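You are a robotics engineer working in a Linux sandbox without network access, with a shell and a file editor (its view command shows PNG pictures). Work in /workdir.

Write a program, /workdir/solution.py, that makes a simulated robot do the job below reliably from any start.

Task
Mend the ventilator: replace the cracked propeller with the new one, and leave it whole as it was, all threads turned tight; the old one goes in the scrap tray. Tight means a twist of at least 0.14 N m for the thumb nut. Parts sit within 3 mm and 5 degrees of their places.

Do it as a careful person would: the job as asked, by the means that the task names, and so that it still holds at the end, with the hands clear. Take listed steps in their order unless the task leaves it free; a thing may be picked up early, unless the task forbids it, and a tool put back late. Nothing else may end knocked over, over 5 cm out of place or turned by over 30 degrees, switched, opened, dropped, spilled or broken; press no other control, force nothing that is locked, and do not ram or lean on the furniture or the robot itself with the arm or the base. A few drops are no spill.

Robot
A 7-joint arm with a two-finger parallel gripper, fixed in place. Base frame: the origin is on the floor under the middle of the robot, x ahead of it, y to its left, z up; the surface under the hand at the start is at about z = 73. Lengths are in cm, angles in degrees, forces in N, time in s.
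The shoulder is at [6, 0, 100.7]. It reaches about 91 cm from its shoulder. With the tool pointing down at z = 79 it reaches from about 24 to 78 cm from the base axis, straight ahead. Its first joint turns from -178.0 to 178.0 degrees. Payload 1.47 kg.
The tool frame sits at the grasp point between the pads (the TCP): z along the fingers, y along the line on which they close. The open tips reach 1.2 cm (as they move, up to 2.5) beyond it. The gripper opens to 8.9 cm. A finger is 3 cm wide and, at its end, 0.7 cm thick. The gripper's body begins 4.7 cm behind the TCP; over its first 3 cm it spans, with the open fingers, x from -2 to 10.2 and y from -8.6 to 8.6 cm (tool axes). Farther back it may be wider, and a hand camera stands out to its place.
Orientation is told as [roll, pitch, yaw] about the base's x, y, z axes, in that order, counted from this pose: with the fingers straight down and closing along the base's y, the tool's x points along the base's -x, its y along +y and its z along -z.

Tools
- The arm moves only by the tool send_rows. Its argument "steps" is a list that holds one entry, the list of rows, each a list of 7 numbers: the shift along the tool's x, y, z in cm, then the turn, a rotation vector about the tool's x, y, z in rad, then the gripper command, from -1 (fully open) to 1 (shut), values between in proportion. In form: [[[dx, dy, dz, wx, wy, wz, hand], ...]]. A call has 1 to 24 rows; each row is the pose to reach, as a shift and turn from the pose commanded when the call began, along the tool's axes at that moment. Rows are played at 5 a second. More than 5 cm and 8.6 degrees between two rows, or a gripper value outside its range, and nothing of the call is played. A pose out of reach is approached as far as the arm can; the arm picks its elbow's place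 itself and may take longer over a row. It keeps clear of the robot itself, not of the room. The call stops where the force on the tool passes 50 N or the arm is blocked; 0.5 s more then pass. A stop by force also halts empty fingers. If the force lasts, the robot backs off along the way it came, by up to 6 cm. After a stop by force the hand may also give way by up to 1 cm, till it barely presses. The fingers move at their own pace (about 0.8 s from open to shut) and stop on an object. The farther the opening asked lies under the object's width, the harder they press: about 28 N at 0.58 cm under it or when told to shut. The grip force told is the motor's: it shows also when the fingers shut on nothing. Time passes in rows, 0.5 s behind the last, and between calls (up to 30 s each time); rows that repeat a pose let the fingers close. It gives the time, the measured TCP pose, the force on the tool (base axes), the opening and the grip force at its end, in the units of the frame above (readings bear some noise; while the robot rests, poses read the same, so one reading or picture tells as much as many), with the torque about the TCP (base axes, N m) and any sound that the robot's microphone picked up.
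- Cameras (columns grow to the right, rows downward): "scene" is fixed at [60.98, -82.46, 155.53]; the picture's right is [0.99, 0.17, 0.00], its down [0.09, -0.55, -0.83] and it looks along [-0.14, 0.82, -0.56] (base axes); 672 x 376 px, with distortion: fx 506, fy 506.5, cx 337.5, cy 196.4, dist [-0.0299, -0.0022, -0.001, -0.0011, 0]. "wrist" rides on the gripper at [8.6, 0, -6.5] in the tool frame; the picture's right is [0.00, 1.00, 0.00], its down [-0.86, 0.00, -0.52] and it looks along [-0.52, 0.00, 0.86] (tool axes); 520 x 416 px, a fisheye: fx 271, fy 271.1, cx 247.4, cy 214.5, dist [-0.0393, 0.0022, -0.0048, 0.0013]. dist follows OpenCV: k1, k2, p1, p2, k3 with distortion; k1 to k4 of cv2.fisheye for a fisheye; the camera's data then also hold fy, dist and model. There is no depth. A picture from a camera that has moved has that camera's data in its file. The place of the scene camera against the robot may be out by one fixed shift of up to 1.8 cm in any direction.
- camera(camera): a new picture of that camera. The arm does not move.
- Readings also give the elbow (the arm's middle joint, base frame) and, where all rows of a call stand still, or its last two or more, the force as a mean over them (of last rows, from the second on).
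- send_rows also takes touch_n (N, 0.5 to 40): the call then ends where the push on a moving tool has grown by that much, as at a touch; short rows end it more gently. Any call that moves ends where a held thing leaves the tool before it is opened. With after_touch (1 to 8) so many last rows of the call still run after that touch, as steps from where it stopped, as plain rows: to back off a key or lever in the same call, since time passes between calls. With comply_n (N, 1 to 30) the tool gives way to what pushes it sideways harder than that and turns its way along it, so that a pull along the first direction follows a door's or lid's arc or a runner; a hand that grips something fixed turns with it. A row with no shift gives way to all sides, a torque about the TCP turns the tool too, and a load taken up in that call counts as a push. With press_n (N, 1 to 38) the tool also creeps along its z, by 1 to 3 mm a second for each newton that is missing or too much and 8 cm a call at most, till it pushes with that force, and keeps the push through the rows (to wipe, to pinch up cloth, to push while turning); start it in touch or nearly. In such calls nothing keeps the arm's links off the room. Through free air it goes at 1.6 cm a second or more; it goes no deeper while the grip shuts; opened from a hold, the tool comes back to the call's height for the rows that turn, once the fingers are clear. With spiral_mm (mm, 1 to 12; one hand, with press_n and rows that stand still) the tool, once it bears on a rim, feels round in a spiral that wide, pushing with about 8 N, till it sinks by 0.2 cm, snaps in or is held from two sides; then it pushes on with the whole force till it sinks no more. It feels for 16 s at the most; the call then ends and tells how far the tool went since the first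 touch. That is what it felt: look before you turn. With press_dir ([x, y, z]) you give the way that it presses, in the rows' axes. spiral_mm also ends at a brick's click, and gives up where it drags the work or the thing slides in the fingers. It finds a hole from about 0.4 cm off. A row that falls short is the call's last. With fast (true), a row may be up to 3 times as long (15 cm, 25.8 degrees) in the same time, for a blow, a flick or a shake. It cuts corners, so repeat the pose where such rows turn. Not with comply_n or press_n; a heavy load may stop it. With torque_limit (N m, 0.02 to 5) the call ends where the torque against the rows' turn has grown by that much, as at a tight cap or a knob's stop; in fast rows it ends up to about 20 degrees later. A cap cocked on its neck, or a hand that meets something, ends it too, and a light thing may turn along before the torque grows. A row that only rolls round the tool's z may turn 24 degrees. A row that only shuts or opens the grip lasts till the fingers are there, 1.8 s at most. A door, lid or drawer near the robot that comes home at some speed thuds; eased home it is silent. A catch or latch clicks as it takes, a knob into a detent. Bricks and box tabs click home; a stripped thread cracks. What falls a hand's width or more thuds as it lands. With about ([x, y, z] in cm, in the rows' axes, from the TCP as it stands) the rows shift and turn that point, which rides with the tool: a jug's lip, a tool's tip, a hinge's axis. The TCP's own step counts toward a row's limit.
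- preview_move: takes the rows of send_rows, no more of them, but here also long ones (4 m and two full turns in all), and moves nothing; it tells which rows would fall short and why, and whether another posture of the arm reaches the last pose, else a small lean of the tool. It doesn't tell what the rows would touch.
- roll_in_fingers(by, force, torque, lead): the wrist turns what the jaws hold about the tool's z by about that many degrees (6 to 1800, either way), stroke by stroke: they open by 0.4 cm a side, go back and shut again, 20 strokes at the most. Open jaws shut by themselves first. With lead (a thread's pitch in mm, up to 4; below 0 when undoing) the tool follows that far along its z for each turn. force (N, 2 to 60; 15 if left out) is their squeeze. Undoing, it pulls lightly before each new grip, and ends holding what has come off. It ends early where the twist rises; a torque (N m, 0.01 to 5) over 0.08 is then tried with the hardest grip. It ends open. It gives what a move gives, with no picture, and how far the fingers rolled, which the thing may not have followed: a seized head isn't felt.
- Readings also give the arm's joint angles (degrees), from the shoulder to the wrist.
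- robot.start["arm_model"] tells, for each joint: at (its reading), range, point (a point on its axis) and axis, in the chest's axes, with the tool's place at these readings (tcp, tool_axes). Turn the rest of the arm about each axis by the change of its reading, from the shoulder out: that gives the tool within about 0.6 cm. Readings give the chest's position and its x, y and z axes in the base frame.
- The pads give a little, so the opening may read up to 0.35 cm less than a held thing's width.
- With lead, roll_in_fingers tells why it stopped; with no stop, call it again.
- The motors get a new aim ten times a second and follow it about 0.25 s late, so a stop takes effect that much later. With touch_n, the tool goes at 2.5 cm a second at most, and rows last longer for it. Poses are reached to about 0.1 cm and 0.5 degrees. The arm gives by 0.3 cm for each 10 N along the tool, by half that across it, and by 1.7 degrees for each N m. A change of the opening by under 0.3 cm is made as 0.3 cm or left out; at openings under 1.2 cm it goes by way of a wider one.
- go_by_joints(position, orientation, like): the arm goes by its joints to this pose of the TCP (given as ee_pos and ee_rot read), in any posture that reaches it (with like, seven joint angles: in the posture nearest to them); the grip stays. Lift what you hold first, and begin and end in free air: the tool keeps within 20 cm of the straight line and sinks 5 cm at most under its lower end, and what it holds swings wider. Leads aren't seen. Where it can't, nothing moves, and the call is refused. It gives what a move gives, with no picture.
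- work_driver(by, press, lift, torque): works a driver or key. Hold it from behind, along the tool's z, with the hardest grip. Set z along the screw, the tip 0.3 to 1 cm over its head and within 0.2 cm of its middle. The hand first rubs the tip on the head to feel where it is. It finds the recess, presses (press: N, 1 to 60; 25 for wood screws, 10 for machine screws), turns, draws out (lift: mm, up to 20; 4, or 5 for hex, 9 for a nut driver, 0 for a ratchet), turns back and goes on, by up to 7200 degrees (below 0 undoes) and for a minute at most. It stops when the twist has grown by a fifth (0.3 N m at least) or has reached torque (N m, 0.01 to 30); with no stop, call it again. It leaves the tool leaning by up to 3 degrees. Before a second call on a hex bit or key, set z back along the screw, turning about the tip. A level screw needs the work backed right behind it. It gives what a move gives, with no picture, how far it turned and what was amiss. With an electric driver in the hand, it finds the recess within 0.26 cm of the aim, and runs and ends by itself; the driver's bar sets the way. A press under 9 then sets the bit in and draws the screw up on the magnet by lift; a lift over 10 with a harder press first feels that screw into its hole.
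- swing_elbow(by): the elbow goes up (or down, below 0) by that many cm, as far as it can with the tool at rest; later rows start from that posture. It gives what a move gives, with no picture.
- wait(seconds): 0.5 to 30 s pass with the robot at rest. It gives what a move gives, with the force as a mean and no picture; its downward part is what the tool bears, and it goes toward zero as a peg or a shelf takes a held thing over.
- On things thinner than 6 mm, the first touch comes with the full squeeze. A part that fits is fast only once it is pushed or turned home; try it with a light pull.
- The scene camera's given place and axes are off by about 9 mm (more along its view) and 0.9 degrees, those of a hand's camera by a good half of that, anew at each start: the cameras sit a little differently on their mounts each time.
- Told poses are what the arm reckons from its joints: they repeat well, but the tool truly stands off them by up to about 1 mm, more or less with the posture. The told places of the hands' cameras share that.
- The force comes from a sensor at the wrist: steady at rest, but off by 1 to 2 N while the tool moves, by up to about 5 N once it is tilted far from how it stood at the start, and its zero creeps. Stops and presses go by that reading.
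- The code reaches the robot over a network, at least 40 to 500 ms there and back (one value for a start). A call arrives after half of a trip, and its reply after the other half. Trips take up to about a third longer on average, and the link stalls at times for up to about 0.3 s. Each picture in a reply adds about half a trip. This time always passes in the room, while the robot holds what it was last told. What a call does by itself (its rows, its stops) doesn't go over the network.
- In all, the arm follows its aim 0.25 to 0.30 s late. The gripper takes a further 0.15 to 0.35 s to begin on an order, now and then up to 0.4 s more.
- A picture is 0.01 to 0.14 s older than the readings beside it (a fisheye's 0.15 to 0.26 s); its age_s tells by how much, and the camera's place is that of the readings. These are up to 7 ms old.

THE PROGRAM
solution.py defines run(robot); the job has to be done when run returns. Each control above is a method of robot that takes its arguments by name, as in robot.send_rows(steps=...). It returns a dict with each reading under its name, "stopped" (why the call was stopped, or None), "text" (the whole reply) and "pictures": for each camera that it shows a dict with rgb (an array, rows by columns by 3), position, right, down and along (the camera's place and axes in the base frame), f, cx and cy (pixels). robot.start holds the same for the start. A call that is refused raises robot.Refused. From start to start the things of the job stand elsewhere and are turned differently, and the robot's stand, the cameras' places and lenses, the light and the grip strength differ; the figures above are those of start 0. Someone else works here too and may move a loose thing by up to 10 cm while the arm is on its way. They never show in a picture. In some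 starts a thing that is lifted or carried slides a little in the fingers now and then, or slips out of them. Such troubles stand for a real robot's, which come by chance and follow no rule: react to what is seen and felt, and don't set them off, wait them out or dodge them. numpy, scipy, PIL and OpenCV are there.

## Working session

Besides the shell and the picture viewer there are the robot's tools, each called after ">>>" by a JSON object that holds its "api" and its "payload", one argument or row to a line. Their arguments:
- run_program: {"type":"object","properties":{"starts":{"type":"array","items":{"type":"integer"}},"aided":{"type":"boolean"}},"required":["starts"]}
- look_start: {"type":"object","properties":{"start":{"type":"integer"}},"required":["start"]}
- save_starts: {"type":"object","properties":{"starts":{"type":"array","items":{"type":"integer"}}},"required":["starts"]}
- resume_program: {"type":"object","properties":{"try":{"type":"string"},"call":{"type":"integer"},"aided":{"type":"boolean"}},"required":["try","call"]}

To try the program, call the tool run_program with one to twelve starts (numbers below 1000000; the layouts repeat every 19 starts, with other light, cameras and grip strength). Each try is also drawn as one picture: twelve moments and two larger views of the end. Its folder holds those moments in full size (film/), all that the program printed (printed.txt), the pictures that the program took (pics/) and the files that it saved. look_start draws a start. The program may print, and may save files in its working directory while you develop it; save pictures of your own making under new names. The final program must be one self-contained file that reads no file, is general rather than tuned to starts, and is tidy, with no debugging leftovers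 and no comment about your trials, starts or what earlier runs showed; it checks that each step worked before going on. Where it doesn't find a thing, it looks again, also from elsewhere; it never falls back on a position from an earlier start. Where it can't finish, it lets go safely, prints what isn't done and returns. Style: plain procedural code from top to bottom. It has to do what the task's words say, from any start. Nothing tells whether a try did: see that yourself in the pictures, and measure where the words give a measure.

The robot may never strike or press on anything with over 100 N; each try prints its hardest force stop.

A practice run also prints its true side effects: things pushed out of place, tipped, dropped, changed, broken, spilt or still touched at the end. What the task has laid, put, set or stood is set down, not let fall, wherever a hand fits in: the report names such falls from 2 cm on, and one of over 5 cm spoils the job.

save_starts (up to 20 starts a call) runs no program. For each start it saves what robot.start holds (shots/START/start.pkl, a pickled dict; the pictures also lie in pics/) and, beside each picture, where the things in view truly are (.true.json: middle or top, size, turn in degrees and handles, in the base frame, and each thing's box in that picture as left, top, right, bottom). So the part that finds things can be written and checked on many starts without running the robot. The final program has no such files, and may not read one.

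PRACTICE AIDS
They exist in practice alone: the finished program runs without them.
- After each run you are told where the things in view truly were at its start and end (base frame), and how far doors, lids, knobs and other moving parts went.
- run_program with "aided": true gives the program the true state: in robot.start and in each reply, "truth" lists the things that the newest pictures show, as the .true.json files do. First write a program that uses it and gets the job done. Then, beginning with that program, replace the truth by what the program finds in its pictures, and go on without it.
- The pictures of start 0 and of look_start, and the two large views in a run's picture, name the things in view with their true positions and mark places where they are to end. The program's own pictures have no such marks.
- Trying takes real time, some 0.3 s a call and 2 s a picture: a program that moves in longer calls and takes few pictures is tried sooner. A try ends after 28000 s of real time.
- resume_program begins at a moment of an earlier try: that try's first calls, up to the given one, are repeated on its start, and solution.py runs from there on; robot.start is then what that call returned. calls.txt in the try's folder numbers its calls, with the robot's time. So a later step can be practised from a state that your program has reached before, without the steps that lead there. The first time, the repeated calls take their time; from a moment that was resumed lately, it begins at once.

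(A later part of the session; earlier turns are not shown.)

View /workdir/runs/015_start0/film.png

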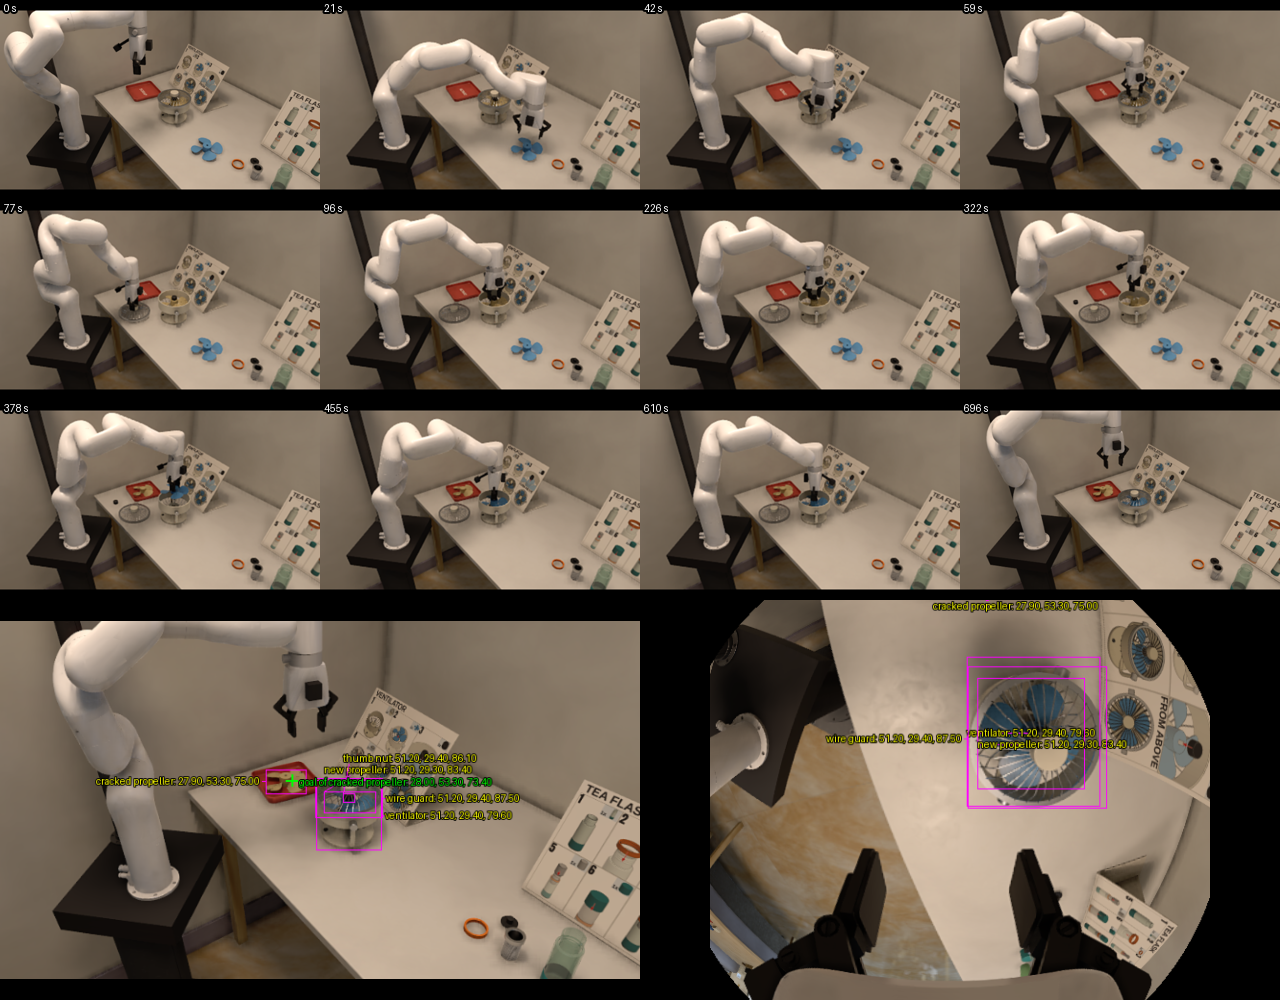

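```bash
cd /workdir; cut -c1-250 runs/015_start0/trace.txt | sed -e 's/remove_guard\///; s/handle\///; s/prepare\///' | grep -v CAM | head -120
```

```text
1 t1.4 survey/unfold/move  {'n': 2, 'd': [0.0, 0.0, 0.0]} -> [37.41, 11.55, 111.7] [-0.1, 0.1, 0.0] F[0.1, 0.1, 0.1] T[0.0, 0.02, 0.0] g8.88 j7=-140.3 
2 t3.6 survey/unfold go_by_joints {'position': [49.11472121170813, 8.781845753409966, 112.0], 'orientation': [0, 0, -8.487167444642855], 'like': [11.512832555357145, -5, 0, 95, 0, 90, -160]} -> [49.17, 8.78, 112.0] [0.1, 0.0, -8.4] F[0.1, 0.0
3 t4.8 survey/move  {'n': 2, 'd': [0.05, -0.01, -0.0]} -> [49.13, 8.78, 112.01] [0.0, -0.1, -8.4] F[0.0, 0.0, 0.3] T[-0.01, 0.0, 0.0] g8.88 j7=-159.6 
5 t8.6 survey/move  {'n': 10, 'd': [22.11, 24.57, -0.03]} -> [30.82, 36.42, 111.97] [-0.2, 0.0, 35.6] F[0.4, -0.4, -0.6] T[0.05, 0.06, -0.01] g8.88 j7=-161.6 
7 t13.0 calibrate/travel/move  {'n': 13, 'd': [-13.27, -48.04, 18.14]} -> [69.51, 4.89, 93.88] [0.1, 0.1, -15.7] F[0.1, 0.1, -0.1] T[-0.02, 0.02, -0.01] g8.88 j7=-161.7 
9 t14.9 calibrate/move  {'n': 2, 'd': [-0.72, 0.42, -0.12]} -> [70.3, 5.12, 93.87] [0.1, 0.1, -15.6] F[0.3, 0.2, -0.4] T[-0.03, 0.05, -0.01] g8.88 j7=-161.5 
11 t17.2 calibrate/move  {'n': 4, 'd': [-0.04, -0.03, 9.87]} -> [70.31, 5.03, 84.04] [-0.4, 0.0, -15.1] F[0.3, 0.0, -0.1] T[0.0, 0.03, -0.01] g8.88 j7=-161.7 
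13 t21.2 calibrate/move  {'n': 13, 'd': [0.01, 0.07, 0.04]} -> [70.33, 5.13, 84.05] [-0.1, 0.1, -105.6] F[0.2, 0.1, 0.1] T[-0.01, 0.03, -0.01] g8.88 j7=-78.3 
15 t25.2 calibrate/move  {'n': 12, 'd': [-0.03, -0.01, 0.05]} -> [70.35, 5.12, 83.99] [-0.1, 0.1, 164.6] F[0.0, 0.2, -0.3] T[-0.04, 0.0, -0.01] g8.88 j7=4.3 
17 t29.1 calibrate/move  {'n': 12, 'd': [-0.03, 0.02, -0.01]} -> [70.25, 5.09, 83.94] [-0.1, 0.0, 74.4] F[0.1, -0.2, 0.1] T[0.04, 0.0, -0.01] g8.88 j7=89.0 
19 t31.4 calibrate/move  {'n': 4, 'd': [-0.03, -0.08, -10.06]} -> [70.34, 5.07, 94.06] [0.0, 0.0, 74.4] F[0.1, 0.1, -0.1] T[-0.04, 0.01, -0.01] g8.88 j7=92.0 
21 t33.8 calibrate/move  {'n': 5, 'd': [4.45, 12.24, 0.06]} -> [57.36, 4.03, 93.98] [0.1, -0.1, 74.9] F[-0.1, -0.3, 0.0] T[0.05, -0.01, -0.01] g8.88 j7=90.8 
23 t37.8 calibrate/move  {'n': 12, 'd': [-1.05, -2.81, -0.02]} -> [60.38, 4.36, 94.07] [0.3, -0.2, 164.5] F[0.0, 0.1, -0.3] T[-0.03, 0.0, 0.0] g8.88 j7=7.5 
25 t41.7 calibrate/move  {'n': 12, 'd': [-2.84, 1.08, 0.09]} -> [57.32, 4.06, 93.97] [0.2, 0.2, -105.4] F[0.0, -0.2, 0.3] T[0.03, 0.0, -0.01] g8.88 j7=-76.2 
27 t45.5 calibrate/move  {'n': 12, 'd': [0.03, 0.03, -0.03]} -> [57.37, 4.05, 93.98] [0.0, 0.0, -15.4] F[0.1, 0.2, -0.1] T[-0.04, 0.01, 0.0] g8.88 j7=-164.7 
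30 t48.5 locate/search/travel/move  {'n': 4, 'd': [-11.93, 4.55, -0.02]} -> [70.06, 5.25, 94.02] [0.1, 0.0, -15.5] F[0.0, -0.1, -0.2] T[0.01, 0.0, 0.0] g8.88 j7=-167.9 
32 t51.3 take/approach/set_fingers/stay  {'n': 1, 'd': [0.0, 0.0, 0.0]} -> [70.11, 5.23, 93.99] [0.1, 0.0, -15.5] F[0.09, 0.12, -0.36] T[-0.03, 0.0, -0.01] g6.48 j7=-167.9 
33 t53.9 take/approach/travel/move  {'n': 8, 'd': [24.17, 17.61, 0.02]} -> [51.59, 28.72, 93.97] [0.1, 0.0, -60.2] F[0.1, -0.2, -0.2] T[0.02, 0.02, -0.01] g6.48 j7=-94.0 
35 t55.8 take/approach/travel/move  {'n': 2, 'd': [0.61, -0.03, -0.03]} -> [51.21, 29.28, 93.98] [-0.1, 0.1, -55.0] F[0.2, 0.4, -0.3] T[-0.06, 0.03, 0.0] g6.48 j7=-98.3 
36 t57.1 take/approach/move  {'n': 2, 'd': [-0.06, 0.02, 0.66]} -> [51.24, 29.17, 93.34] [-0.1, 0.1, -55.1] F[0.0, 0.1, 0.0] T[-0.02, 0.0, 0.0] g6.48 j7=-98.5 
37 t59.4 take/approach/move  {'touch_n': 3, 'n': 7, 'd': [0.04, 0.06, 2.82]} -> [51.31, 29.25, 90.56] [-0.1, 0.1, -55.0] F[0.4, 0.3, 0.1] T[-0.05, 0.05, 0.0] g6.48 j7=-99.2 
38 t61.6 take/set_fingers/stay  {'n': 1, 'd': [0.0, 0.0, 0.0]} -> [51.29, 29.25, 90.59] [-0.2, 0.0, -55.0] F[0.26, 0.27, 0.62] T[0.19, -0.36, -0.03] g4.32 j7=-99.1 
39 t62.8 take/pull_guard_off  {'n': 1, 'd': [0.0, 0.0, -0.15]} -> [51.29, 29.24, 90.59] [-0.2, 0.0, -55.0] F[1.1, 0.7, -2.6] T[0.2, -0.34, -0.03] g4.32 j7=-99.1 
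40 t64.0 take/pull_guard_off  {'n': 1, 'd': [0.0, 0.0, -0.15]} -> [51.29, 29.24, 90.59] [-0.2, 0.0, -55.0] F[1.3, 1.0, -2.8] T[-0.23, 0.35, 0.06] g4.32 j7=-99.1 
41 t65.1 take/pull_guard_off  {'n': 1, 'd': [0.0, 0.0, -0.15]} -> [51.29, 29.24, 90.59] [-0.2, 0.0, -55.0] F[2.6, 1.7, -8.3] T[-0.06, -0.01, 0.02] g4.32 j7=-99.1 
42 t66.2 take/pull_guard_off  {'n': 1, 'd': [0.0, 0.0, -0.15]} -> [51.28, 29.24, 90.59] [-0.2, 0.0, -55.0] F[2.7, 1.8, -9.5] T[0.0, -0.07, 0.01] g4.32 j7=-99.0 
43 t67.5 take/pull_guard_off  {'n': 1, 'd': [0.0, 0.0, -0.15]} -> [51.29, 29.25, 91.3] [-0.1, 0.0, -55.0] F[0.1, 0.3, -1.0] T[-0.05, 0.01, -0.01] g4.32 j7=-98.8 heard: pop
44 t68.9 take/move  {'touch_n': 6, 'n': 3, 'd': [0.0, -0.0, -0.72]} -> [51.29, 29.26, 91.99] [-0.1, 0.0, -55.0] F[0.5, 0.0, -1.0] T[-0.01, 0.08, -0.01] g4.32 j7=-98.6 
45 t70.2 take/rise/move  {'n': 2, 'd': [0.0, -0.0, -2.01]} -> [51.29, 29.25, 94.0] [0.3, -0.2, -55.0] F[0.1, 0.1, -1.1] T[-0.01, 0.02, 0.0] g4.32 j7=-97.8 
46 t73.0 park/set_down/travel/move  {'n': 9, 'd': [12.93, -19.07, -0.14]} -> [28.17, 28.87, 94.0] [0.0, 0.3, -10.0] F[0.1, 0.1, -1.0] T[-0.01, 0.01, 0.0] g4.32 j7=-112.0 
47 t74.9 park/set_down/move  {'n': 5, 'd': [-0.13, 0.05, 11.28]} -> [28.38, 28.89, 82.74] [0.1, -0.1, -10.0] F[-0.1, 0.0, -1.2] T[-0.02, -0.02, 0.0] g4.32 j7=-115.1 
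48 t77.4 park/set_down/move  {'touch_n': 2.5, 'n': 8, 'd': [0.14, -0.01, 3.32]} -> [28.25, 28.88, 79.43] [0.1, -0.1, -10.0] F[-0.1, -0.2, -1.0] T[0.02, -0.02, -0.01] g4.32 j7=-117.3 
49 t79.9 park/set_down/move  {'touch_n': 2.5, 'n': 14, 'd': [0.01, 0.02, 2.41]} -> [28.26, 28.83, 78.31] [-0.1, -0.1, -10.1] F[-0.3, -0.2, -0.2] T[-0.09, 0.02, -0.01] g4.32 j7=-118.4 stopped in row 8: the force on the tool changed
50 t81.6 park/set_down/let_go/set_fingers/stay  {'n': 1, 'd': [0.0, 0.0, 0.0]} -> [28.27, 28.85, 78.32] [0.0, -0.1, -10.1] F[0.04, 0.11, -0.27] T[-0.02, 0.0, 0.0] g6.52 j7=-118.4 
51 t83.4 park/set_down/let_go/move  {'n': 4, 'd': [-0.0, 0.0, -2.5]} -> [28.29, 28.84, 80.81] [0.0, -0.1, -10.1] F[0.2, 0.0, -0.2] T[0.01, 0.03, 0.0] g6.52 j7=-116.2 
52 t85.7 park/set_down/let_go/rise/move  {'n': 7, 'd': [-0.02, 0.0, -13.19]} -> [28.25, 28.91, 94.05] [0.0, -0.1, -10.0] F[0.2, 0.1, -0.6] T[-0.03, 0.02, 0.0] g6.52 j7=-112.5 
53 t87.2 remove_nut/take/approach/set_fingers/stay  {'n': 1, 'd': [0.0, 0.0, 0.0]} -> [28.26, 28.92, 94.04] [0.0, -0.1, -10.0] F[0.15, 0.09, -0.55] T[-0.01, 0.01, 0.0] g4.8 j7=-112.5 
54 t89.7 remove_nut/take/approach/travel/move  {'n': 8, 'd': [-22.96, 3.78, 0.08]} -> [51.52, 28.71, 93.9] [-0.2, -0.2, -59.7] F[-0.3, 0.1, -0.1] T[-0.02, -0.04, 0.0] g4.8 j7=-94.0 
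57 t92.1 remove_nut/take/approach/travel/move  {'n': 2, 'd': [0.63, -0.04, -0.1]} -> [51.16, 29.27, 94.05] [0.0, 0.3, -55.1] F[0.1, 0.0, -0.4] T[0.0, 0.02, 0.0] g4.8 j7=-98.0 
58 t93.7 remove_nut/take/approach/move  {'n': 3, 'd': [-0.05, -0.01, 3.3]} -> [51.21, 29.25, 90.74] [-0.2, -0.1, -55.1] F[0.0, 0.2, -0.1] T[-0.03, 0.01, 0.0] g4.8 j7=-98.3 
59 t95.9 remove_nut/take/approach/move  {'touch_n': 3, 'n': 7, 'd': [0.02, -0.03, 2.79]} -> [51.15, 29.2, 87.9] [-0.1, -0.1, -55.1] F[0.3, -0.2, 0.2] T[0.04, 0.05, 0.0] g4.8 j7=-99.1 
60 t97.4 remove_nut/take/unscrew/roll/move  {'n': 2, 'd': [0.02, 0.04, -0.05]} -> [51.14, 29.24, 87.97] [0.3, 0.0, -55.1] F[0.0, 0.4, -0.1] T[-0.05, 0.01, 0.0] g4.8 j7=-99.2 
61 t161.3 remove_nut/take/unscrew/roll roll_in_fingers {'by': -720, 'force': 25, 'lead': -1.25, 'torque': 0.45} -> [51.13, 29.34, 88.23] [0.6, 0.4, -55.2] F[0.28, 0.08, 0.09] T[0.0, 0.06, 0.0] g4.48 j7=-89.6 fingers rolled: -720.0 | strokes: 5
62 t162.6 remove_nut/take/unscrew/roll/move  {'n': 2, 'd': [-0.11, -0.03, 0.03]} -> [51.16, 29.28, 88.25] [-0.1, 0.1, -55.2] F[0.4, -0.1, -0.3] T[0.01, 0.07, -0.01] g4.48 j7=-89.4 
63 t226.2 remove_nut/take/unscrew/roll roll_in_fingers {'by': -720, 'force': 25, 'lead': -1.25, 'torque': 0.45} -> [51.17, 29.38, 88.65] [-0.4, 0.6, -55.6] F[0.01, -0.25, -0.38] T[0.01, -0.01, 0.0] g4.44 j7=-86.3 fingers rolled: -720.0 | strok
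64 t227.5 remove_nut/take/unscrew/roll/move  {'n': 2, 'd': [-0.12, -0.08, 0.2]} -> [51.19, 29.27, 88.44] [-0.2, 0.0, -55.6] F[0.2, -0.2, -0.7] T[0.02, 0.03, -0.01] g4.44 j7=-85.7 
65 t288.6 remove_nut/take/unscrew/roll roll_in_fingers {'by': -720, 'force': 25, 'lead': -1.25, 'torque': 0.45} -> [51.1, 29.35, 89.43] [0.2, 0.0, -55.5] F[0.6, -0.4, -0.3] T[0.07, 0.09, 0.0] g2.96 j7=-82.3 fingers rolled: -720.0 | strokes: 6 
66 t289.7 remove_nut/take/set_fingers/stay  {'n': 1, 'd': [0.0, 0.0, 0.0]} -> [51.1, 29.35, 89.42] [0.2, 0.0, -55.5] F[0.52, -0.42, -0.27] T[0.06, 0.07, 0.0] g2.96 j7=-82.3 
67 t291.0 remove_nut/take/move  {'touch_n': 6, 'n': 2, 'd': [0.0, 0.0, -0.03]} -> [51.1, 29.35, 89.42] [0.2, 0.0, -55.5] F[0.5, -0.4, -0.2] T[0.06, 0.06, 0.0] g2.96 j7=-82.3 
68 t292.5 remove_nut/take/rise/move  {'n': 3, 'd': [-0.0, 0.02, -4.58]} -> [51.17, 29.4, 94.04] [0.0, 0.1, -55.4] F[-0.3, -0.5, -0.2] T[0.08, -0.06, -0.01] g2.96 j7=-84.0 
69 t296.2 remove_nut/park/set_down/travel/move  {'n': 14, 'd': [28.03, -26.0, 0.09]} -> [13.82, 37.61, 94.04] [-0.2, 0.4, 19.8] F[0.2, -0.2, -0.2] T[0.03, 0.02, 0.01] g2.96 j7=-137.1 
70 t298.4 remove_nut/park/set_down/move  {'n': 6, 'd': [-0.16, 0.13, 13.59]} -> [13.9, 37.73, 80.45] [0.1, -0.1, 20.3] F[0.0, -0.5, -0.3] T[0.07, 0.0, -0.01] g2.96 j7=-118.3 
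71 t300.8 remove_nut/park/set_down/move  {'touch_n': 2.5, 'n': 8, 'd': [0.06, -0.01, 3.3]} -> [13.85, 37.71, 77.16] [0.0, -0.1, 20.3] F[-0.1, -0.3, -0.3] T[0.05, -0.03, 0.01] g2.96 j7=-106.1 
72 t303.3 remove_nut/park/set_down/move  {'touch_n': 2.5, 'n': 14, 'd': [0.0, -0.0, 2.41]} -> [13.85, 37.7, 76.18] [0.0, -0.1, 19.8] F[0.1, -0.1, 0.4] T[0.03, 0.01, -0.01] g2.96 j7=-102.8 stopped in row 7: the force on the tool changed by as m
73 t304.8 park/set_down/let_go/set_fingers/stay  {'n': 1, 'd': [0.0, 0.0, 0.0]} -> [13.86, 37.7, 76.18] [0.0, -0.1, 19.8] F[0.1, -0.25, 0.11] T[0.02, 0.01, -0.01] g4.76 j7=-102.8 
74 t306.5 remove_nut/park/set_down/let_go/move  {'n': 4, 'd': [-0.0, 0.0, -2.5]} -> [13.87, 37.75, 78.68] [0.0, -0.1, 19.8] F[0.0, -0.4, -0.1] T[0.06, -0.01, 0.0] g4.76 j7=-110.5 
75 t309.0 park/set_down/let_go/rise/move  {'n': 8, 'd': [-0.03, 0.0, -15.32]} -> [13.86, 37.71, 94.04] [0.0, -0.1, 19.8] F[0.0, 0.0, -0.4] T[0.01, -0.01, 0.0] g4.76 j7=-138.7 
76 t311.1 scrap_cracked_propeller/locate_tray/travel/move  {'n': 6, 'd': [-18.82, 9.34, 0.07]} -> [28.44, 52.96, 93.94] [-0.1, 0.0, 7.2] F[0.1, -0.2, -0.1] T[0.03, 0.0, 0.0] g4.76 j7=-104.2 
78 t314.3 scrap_cracked_propeller/travel/move  {'n': 9, 'd': [-19.58, -26.38, -0.01]} -> [51.08, 29.06, 93.89] [-0.1, 0.0, -57.2] F[0.1, 0.1, 0.0] T[-0.01, 0.01, 0.0] g4.76 j7=-82.2 
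81 t317.0 scrap_cracked_propeller/take/approach/set_fingers/stay  {'n': 1, 'd': [0.0, 0.0, 0.0]} -> [51.08, 29.11, 93.91] [0.0, 0.1, -57.2] F[-0.01, 0.17, 0.19] T[-0.03, -0.02, -0.01] g5.56 j7=-82.2 
82 t319.1 scrap_cracked_propeller/take/approach/travel/move  {'n': 6, 'd': [0.1, 0.18, -0.09]} -> [51.22, 29.29, 94.04] [0.0, 0.1, -20.7] F[0.1, -0.4, 0.0] T[0.05, 0.0, 0.01] g5.56 j7=-117.2 
85 t321.5 scrap_cracked_propeller/take/approach/travel/move  {'n': 2, 'd': [0.02, -0.03, 0.04]} -> [51.21, 29.29, 94.03] [0.0, 0.1, -20.7] F[0.1, -0.6, 0.0] T[0.08, 0.0, 0.0] g5.56 j7=-117.2 
86 t323.1 scrap_cracked_propeller/take/approach/move  {'n': 3, 'd': [0.01, -0.03, 5.13]} -> [51.07, 29.31, 88.82] [0.1, -0.2, -20.3] F[0.0, -0.3, 0.1] T[0.03, -0.01, 0.0] g5.56 j7=-115.2 
87 t324.4 scrap_cracked_propeller/take/approach/move  {'n': 2, 'd': [-0.12, -0.0, -0.08]} -> [51.27, 29.22, 88.9] [0.1, -0.2, -20.3] F[-0.1, -0.3, -0.1] T[0.04, -0.01, 0.01] g5.56 j7=-115.4 
88 t326.7 scrap_cracked_propeller/take/approach/move  {'touch_n': 3, 'n': 7, 'd': [0.1, 0.01, 2.8]} -> [51.14, 29.28, 86.14] [-0.1, 0.2, -20.8] F[0.0, -0.5, -0.1] T[0.08, 0.0, 0.01] g5.56 j7=-113.6 
89 t328.5 scrap_cracked_propeller/take/set_fingers/stay  {'n': 1, 'd': [0.0, 0.0, 0.0]} -> [51.14, 29.28, 86.14] [-0.1, 0.2, -20.8] F[-0.01, -0.31, -0.12] T[0.0, -0.01, 0.0] g4.12 j7=-113.5 
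90 t331.5 scrap_cracked_propeller/take/move  {'touch_n': 6, 'n': 11, 'd': [0.02, -0.01, -4.96]} -> [51.14, 29.29, 91.09] [-0.1, 0.2, -20.8] F[0.2, -0.5, -0.7] T[0.08, 0.03, 0.01] g4.12 j7=-115.9 
91 t333.0 scrap_cracked_propeller/take/rise/move  {'n': 3, 'd': [0.01, -0.01, -2.91]} -> [51.1, 29.34, 93.99] [0.1, -0.1, -20.8] F[-0.1, -0.2, -0.8] T[0.03, -0.03, -0.01] g4.12 j7=-117.0 
92 t336.5 scrap_cracked_propeller/scrap/travel/move  {'n': 13, 'd': [30.21, 14.11, -0.04]} -> [27.89, 53.27, 93.95] [-0.3, 0.0, 10.0] F[0.2, -0.3, -0.4] T[0.05, 0.02, 0.01] g4.12 j7=-106.8 
94 t338.4 scrap_cracked_propeller/scrap/set_down/travel/move  {'n': 2, 'd': [0.02, -0.01, -0.05]} -> [27.91, 53.19, 94.01] [0.2, 0.0, 10.0] F[0.4, -0.3, -0.5] T[0.04, 0.05, 0.01] g4.12 j7=-107.0 
95 t340.3 scrap_cracked_propeller/scrap/set_down/move  {'n': 5, 'd': [0.03, 0.03, 11.81]} -> [27.85, 53.24, 82.11] [-0.1, 0.1, 9.9] F[0.2, -0.1, -0.3] T[0.01, 0.01, 0.0] g4.12 j7=-102.1 
96 t342.9 scrap_cracked_propeller/scrap/set_down/move  {'touch_n': 2.5, 'n': 8, 'd': [-0.03, 0.02, 3.21]} -> [27.89, 53.26, 78.94] [-0.1, 0.1, 9.9] F[0.1, -0.4, -0.8] T[0.06, 0.01, 0.0] g4.12 j7=-100.7 
97 t345.6 scrap_cracked_propeller/scrap/set_down/move  {'touch_n': 2.5, 'n': 14, 'd': [0.02, 0.0, 2.44]} -> [27.91, 53.29, 77.74] [-0.1, 0.1, 9.9] F[-0.1, -0.4, 0.6] T[0.06, -0.02, 0.01] g4.12 j7=-100.1 stopped in row 9: the force on the tool 
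98 t347.1 scrap/set_down/let_go/set_fingers/stay  {'n': 1, 'd': [0.0, 0.0, 0.0]} -> [27.91, 53.28, 77.74] [-0.1, 0.1, 9.9] F[-0.14, -0.44, 0.36] T[0.06, -0.02, 0.01] g5.64 j7=-100.2 
99 t348.8 scrap_cracked_propeller/scrap/set_down/let_go/move  {'n': 4, 'd': [0.0, -0.0, -2.5]} -> [27.88, 53.28, 80.26] [-0.1, 0.1, 9.9] F[0.2, 0.1, -0.4] T[-0.01, 0.02, 0.0] g5.64 j7=-101.3 
100 t351.1 scrap/set_down/let_go/rise/move  {'n': 7, 'd': [0.02, -0.02, -13.74]} -> [27.81, 53.19, 93.99] [0.4, -0.3, 9.9] F[0.4, -0.2, 0.0] T[0.03, 0.06, -0.01] g5.64 j7=-106.9 
101 t354.1 scrap_cracked_propeller/travel/move  {'n': 10, 'd': [-18.91, -27.59, -0.1]} -> [51.35, 29.33, 94.02] [-0.1, -0.1, -57.0] F[0.1, -0.9, -0.2] T[0.14, 0.01, 0.0] g5.64 j7=-82.5 
103 t355.9 put_new_propeller_on/take/approach/set_fingers/stay  {'n': 1, 'd': [0.0, 0.0, 0.0]} -> [51.32, 29.36, 94.02] [-0.1, -0.1, -57.0] F[0.07, -0.84, -0.11] T[0.11, -0.02, 0.01] g5.64 j7=-82.5 
104 t358.4 put_new_propeller_on/take/approach/travel/move  {'n': 8, 'd': [-30.47, 2.56, 0.07]} -> [70.09, 5.27, 94.01] [0.0, 0.2, -33.2] F[0.0, -0.4, 0.2] T[0.06, -0.01, 0.0] g5.64 j7=-133.3 
106 t360.4 put_new_propeller_on/take/approach/travel/move  {'n': 2, 'd': [0.04, -0.05, 0.01]} -> [70.1, 5.27, 94.01] [0.0, 0.1, -32.2] F[0.2, -0.1, -0.1] T[0.02, 0.03, 0.0] g5.64 j7=-134.3 
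107 t362.3 put_new_propeller_on/take/approach/move  {'n': 5, 'd': [0.03, -0.05, 9.71]} -> [70.06, 5.22, 84.22] [0.1, -0.1, -32.7] F[0.5, -0.2, -0.1] T[0.03, 0.06, 0.0] g5.64 j7=-132.0 
109 t364.3 put_new_propeller_on/take/approach/move  {'n': 3, 'd': [0.01, 0.02, 4.12]} -> [70.07, 5.24, 80.14] [0.1, -0.1, -32.7] F[0.5, -0.3, 0.2] T[0.05, 0.07, 0.01] g5.64 j7=-131.2 
111 t367.3 put_new_propeller_on/take/approach/move  {'touch_n': 3, 'n': 7, 'd': [0.0, -0.0, 2.84]} -> [70.06, 5.22, 77.38] [0.1, 0.0, -32.2] F[0.2, -0.3, 0.4] T[0.05, 0.02, 0.0] g5.64 j7=-131.2 
113 t370.1 put_new_propeller_on/take/set_fingers/stay  {'n': 1, 'd': [0.0, 0.0, 0.0]} -> [70.07, 5.22, 77.36] [0.0, 0.0, -32.2] F[0.19, -0.12, 0.37] T[0.0, 0.03, 0.01] g4.08 j7=-131.2 
114 t371.8 put_new_propeller_on/take/move  {'touch_n': 6, 'n': 4, 'd': [0.0, 0.0, -1.44]} -> [70.02, 5.18, 78.75] [0.1, 0.0, -32.2] F[0.1, -0.3, -0.3] T[0.04, 0.01, 0.0] g4.08 j7=-131.5 
115 t374.3 put_new_propeller_on/take/rise/move  {'n': 8, 'd': [0.0, 0.03, -15.25]} -> [70.08, 5.32, 94.04] [0.1, 0.0, -32.1] F[0.4, -0.1, -0.8] T[0.0, 0.05, 0.01] g4.08 j7=-134.3 
116 t377.7 put_new_propeller_on/fit_propeller/line_up/travel/move  {'n': 12, 'd': [28.77, 10.28, 0.06]} -> [51.27, 29.32, 93.83] [-0.5, 0.0, -24.5] F[0.5, 0.0, -0.5] T[-0.01, 0.07, 0.0] g4.08 j7=-113.7 
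118 t380.2 put_new_propeller_on/fit_propeller/line_up/move  {'n': 3, 'd': [0.28, -0.01, 2.1]} -> [50.98, 29.5, 91.73] [0.2, -0.1, -24.1] F[0.5, -0.3, -0.7] T[0.03, 0.07, 0.01] g4.08 j7=-113.4 
119 t381.5 put_new_propeller_on/fit_propeller/line_up/move  {'n': 2, 'd': [-0.06, -0.08, 0.0]} -> [51.05, 29.32, 91.72] [0.2, -0.1, -24.1] F[0.4, -0.3, -0.5] T[0.04, 0.05, 0.0] g4.08 j7=-113.6 
120 t382.9 put_new_propeller_on/fit_propeller/line_up/move  {'n': 2, 'd': [0.08, 0.06, -0.01]} -> [51.05, 29.46, 91.73] [-0.1, 0.3, -24.1] F[0.3, -0.6, -0.6] T[0.09, 0.03, 0.0] g4.08 j7=-113.6 
122 t386.2 put_new_propeller_on/fit_propeller/lower_on/move  {'touch_n': 2.5, 'n': 23, 'd': [-0.01, -0.05, 5.5]} -> [51.02, 29.42, 90.57] [-0.1, 0.3, -24.1] F[1.1, 0.0, -0.1] T[0.0, -0.01, 0.0] g4.08 j7=-113.1 stopped in row 7: the force on th
123 t408.1 put_new_propeller_on/fit_propeller/stay  {'press_n': 8, 'spiral_mm': 5, 'n': 5, 'd': [0.0, 0.0, 0.0]} -> [51.21, 29.26, 86.12] [-0.2, 0.1, -23.3] F[0.93, -0.94, 5.85] T[0.03, 0.15, -0.01] g4.08 j7=-111.9 the tool went since the firs
124 t411.0 put_new_propeller_on/fit_propeller/stay  {'press_n': 6, 'comply_n': 2, 'n': 10, 'd': [0.0, 0.0, 0.0]} -> [51.21, 29.26, 86.12] [-0.3, 0.1, -23.3] F[0.92, 1.63, 5.68] T[0.03, 0.11, 0.0] g4.08 j7=-111.9 
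125 t413.5 put_new_propeller_on/fit_propeller/ease_off/stay  {'press_n': 1, 'comply_n': 2, 'n': 8, 'd': [0.0, 0.0, 0.0]} -> [51.2, 29.27, 86.12] [-0.4, 0.3, -23.3] F[1.24, 1.85, 1.2] T[0.02, 0.07, 0.0] g4.08 j7=-111.8 
126 t415.0 put_new_propeller_on/fit_propeller/let_go/set_fingers/stay  {'n': 1, 'd': [0.0, 0.0, 0.0]} -> [51.2, 29.23, 86.1] [-0.4, 0.2, -23.3] F[0.5, 0.11, 0.0] T[0.01, 0.08, 0.0] g5.6 j7=-111.9 
127 t416.7 put_new_propeller_on/fit_propeller/let_go/move  {'n': 4, 'd': [0.01, -0.02, -2.5]} -> [51.23, 29.23, 88.62] [0.0, 0.5, -23.3] F[0.3, -0.2, 0.4] T[0.01, 0.04, 0.0] g5.6 j7=-113.5 
128 t418.4 put_new_propeller_on/fit_propeller/let_go/rise/move  {'n': 4, 'd': [0.05, 0.0, -5.38]} -> [51.25, 29.24, 93.97] [-0.2, -0.2, -23.3] F[-0.1, 0.0, -0.4] T[0.0, -0.02, 0.0] g5.6 j7=-115.1 
131 t421.1 put_nut_on/take/approach/set_fingers/stay  {'n': 1, 'd': [0.0, 0.0, 0.0]} -> [51.24, 29.24, 93.95] [-0.2, -0.1, -23.3] F[-0.09, -0.13, -0.36] T[0.01, -0.04, 0.0] g4.8 j7=-115.1 
132 t424.0 put_nut_on/take/approach/travel/move  {'n': 10, 'd': [37.69, -7.01, -0.09]} -> [13.81, 37.74, 93.95] [-0.1, -0.2, 19.9] F[0.3, -0.5, -0.1] T[0.08, 0.03, 0.0] g4.8 j7=-139.2 
134 t425.9 put_nut_on/take/approach/travel/move  {'n': 2, 'd': [-0.02, -0.12, -0.05]} -> [13.92, 37.61, 94.05] [-0.1, -0.2, 19.8] F[0.4, -0.1, -0.4] T[0.01, 0.07, 0.01] g4.8 j7=-139.4 
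135 t427.9 put_nut_on/take/approach/move  {'n': 5, 'd': [0.08, 0.06, 11.1]} -> [13.77, 37.63, 82.89] [0.1, 0.3, 20.3] F[-0.1, -0.5, 0.2] T[0.06, -0.01, 0.01] g4.8 j7=-129.4 
137 t430.0 put_nut_on/take/approach/move  {'n': 3, 'd': [-0.27, 0.01, 4.14]} -> [14.05, 37.78, 78.78] [0.2, -0.2, 20.2] F[0.0, -0.4, 0.0] T[0.07, -0.01, 0.01] g4.8 j7=-108.6 
139 t432.9 put_nut_on/take/approach/move  {'touch_n': 3, 'n': 7, 'd': [0.08, -0.04, 2.83]} -> [13.93, 37.68, 75.92] [0.2, -0.1, 19.7] F[-0.2, -0.7, 0.0] T[0.1, -0.03, 0.01] g4.8 j7=-99.5 
141 t435.1 put_nut_on/take/set_fingers/stay  {'n': 1, 'd': [0.0, 0.0, 0.0]} -> [13.91, 37.72, 75.92] [-0.1, 0.2, 19.7] F[0.03, -0.57, -0.25] T[0.1, 0.01, 0.0] g2.96 j7=-99.8 
142 t437.0 put_nut_on/take/move  {'touch_n': 6, 'n': 5, 'd': [0.01, -0.0, -1.53]} -> [13.9, 37.72, 77.4] [-0.1, 0.2, 19.7] F[0.0, -0.5, -0.4] T[0.08, 0.0, 0.01] g2.96 j7=-103.8 
143 t439.5 put_nut_on/take/rise/move  {'n': 8, 'd': [0.06, -0.03, -16.6]} -> [13.89, 37.66, 94.14] [0.1, 0.0, 19.8] F[-0.1, -0.4, -0.1] T[0.05, -0.02, 0.0] g2.96 j7=-141.1 
144 t443.2 put_nut_on/fit_nut/line_up/travel/move  {'n': 14, 'd': [-32.25, -20.47, 0.1]} -> [51.17, 29.27, 94.01] [0.2, -0.2, 3.0] F[-0.1, -0.2, -0.3] T[0.02, -0.02, 0.0] g2.96 j7=-141.7 
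146 t445.5 put_nut_on/fit_nut/line_up/move  {'n': 4, 'd': [0.16, 0.08, 3.94]} -> [51.04, 29.4, 90.08] [0.2, -0.2, 3.0] F[-0.3, -0.5, -0.4] T[0.06, -0.06, 0.01] g2.96 j7=-140.0 
148 t447.4 put_nut_on/fit_nut/line_up/move  {'n': 2, 'd': [-0.09, -0.06, 0.13]} -> [51.13, 29.38, 89.99] [-0.4, 0.3, 3.0] F[0.0, -0.3, -0.4] T[0.04, 0.0, 0.01] g2.96 j7=-139.7 
150 t450.6 put_nut_on/fit_nut/lower_on/move  {'touch_n': 2.5, 'n': 12, 'd': [-0.01, -0.02, 2.14]} -> [51.16, 29.32, 88.53] [0.2, -0.1, 2.9] F[0.2, -0.5, 0.7] T[0.09, 0.0, -0.02] g2.96 j7=-139.3 stopped in row 9: the force on the tool changed b
151 t452.6 put_nut_on/fit_nut/stay  {'press_n': 4, 'comply_n': 2, 'n': 5, 'd': [0.0, 0.0, 0.0]} -> [51.15, 29.32, 88.53] [0.2, -0.2, 2.9] F[-0.26, -1.07, 3.46] T[0.1, 0.01, -0.01] g2.96 j7=-139.3 
152 t455.1 put_nut_on/fit_nut/ease_off/stay  {'press_n': 1, 'comply_n': 2, 'n': 8, 'd': [0.0, 0.0, 0.0]} -> [51.15, 29.32, 88.53] [0.2, -0.2, 3.0] F[0.95, -0.36, 1.13] T[0.08, -0.03, 0.02] g2.96 j7=-139.4 
153 t456.6 put_nut_on/fit_nut/set_fingers/stay  {'n': 1, 'd': [0.0, 0.0, 0.0]} -> [51.08, 29.32, 88.52] [0.1, -0.2, 3.0] F[0.39, -0.4, -0.08] T[0.07, -0.02, 0.0] g4.32 j7=-139.3 
154 t457.9 put_nut_on/fit_nut/screw_on/roll/move  {'n': 2, 'd': [-0.09, -0.0, -0.18]} -> [51.18, 29.35, 88.64] [0.1, 0.4, 3.0] F[0.1, -0.6, -0.6] T[0.08, 0.0, 0.0] g4.36 j7=-139.5 
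155 t500.9 put_nut_on/fit_nut/screw_on/roll roll_in_fingers {'by': 720, 'force': 25, 'lead': 1.25, 'torque': 0.25} -> [51.15, 29.36, 88.36] [0.7, -0.3, -177.2] F[0.32, -0.62, -0.36] T[0.09, 0.02, 0.0] g4.44 j7=33.6 fingers rolled: 720.0 | stro
156 t502.2 put_nut_on/fit_nut/screw_on/roll/move  {'n': 2, 'd': [0.01, 0.04, -0.09]} -> [51.14, 29.34, 88.45] [0.1, 0.1, -177.2] F[0.0, 0.0, -0.5] T[-0.01, -0.01, 0.0] g4.44 j7=33.3 
157 t555.2 put_nut_on/fit_nut/screw_on/roll roll_in_fingers {'by': 720, 'force': 25, 'lead': 1.25, 'torque': 0.25} -> [51.16, 29.36, 88.27] [-0.4, 0.5, -177.5] F[0.1, -1.12, -0.25] T[0.1, 0.01, 0.0] g4.44 j7=33.4 fingers rolled: 720.0 | stroke
158 t556.5 put_nut_on/fit_nut/screw_on/roll/move  {'n': 2, 'd': [0.0, 0.04, 0.07]} -> [51.18, 29.34, 88.18] [0.2, 0.1, -177.5] F[-0.1, -0.8, -0.3] T[0.12, -0.03, 0.0] g4.44 j7=33.6 
159 t609.8 put_nut_on/fit_nut/screw_on/roll roll_in_fingers {'by': 720, 'force': 25, 'lead': 1.25, 'torque': 0.25} -> [51.13, 29.33, 87.97] [0.4, 0.5, -177.8] F[-0.08, -0.45, -0.35] T[0.04, -0.02, 0.01] g4.44 j7=34.4 fingers rolled: 720.0 | st
160 t611.1 put_nut_on/fit_nut/screw_on/roll/move  {'n': 2, 'd': [0.04, 0.01, 0.02]} -> [51.15, 29.36, 87.89] [-0.1, 0.0, -177.8] F[0.4, -0.7, -0.5] T[0.1, 0.04, 0.01] g4.44 j7=33.7 
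```

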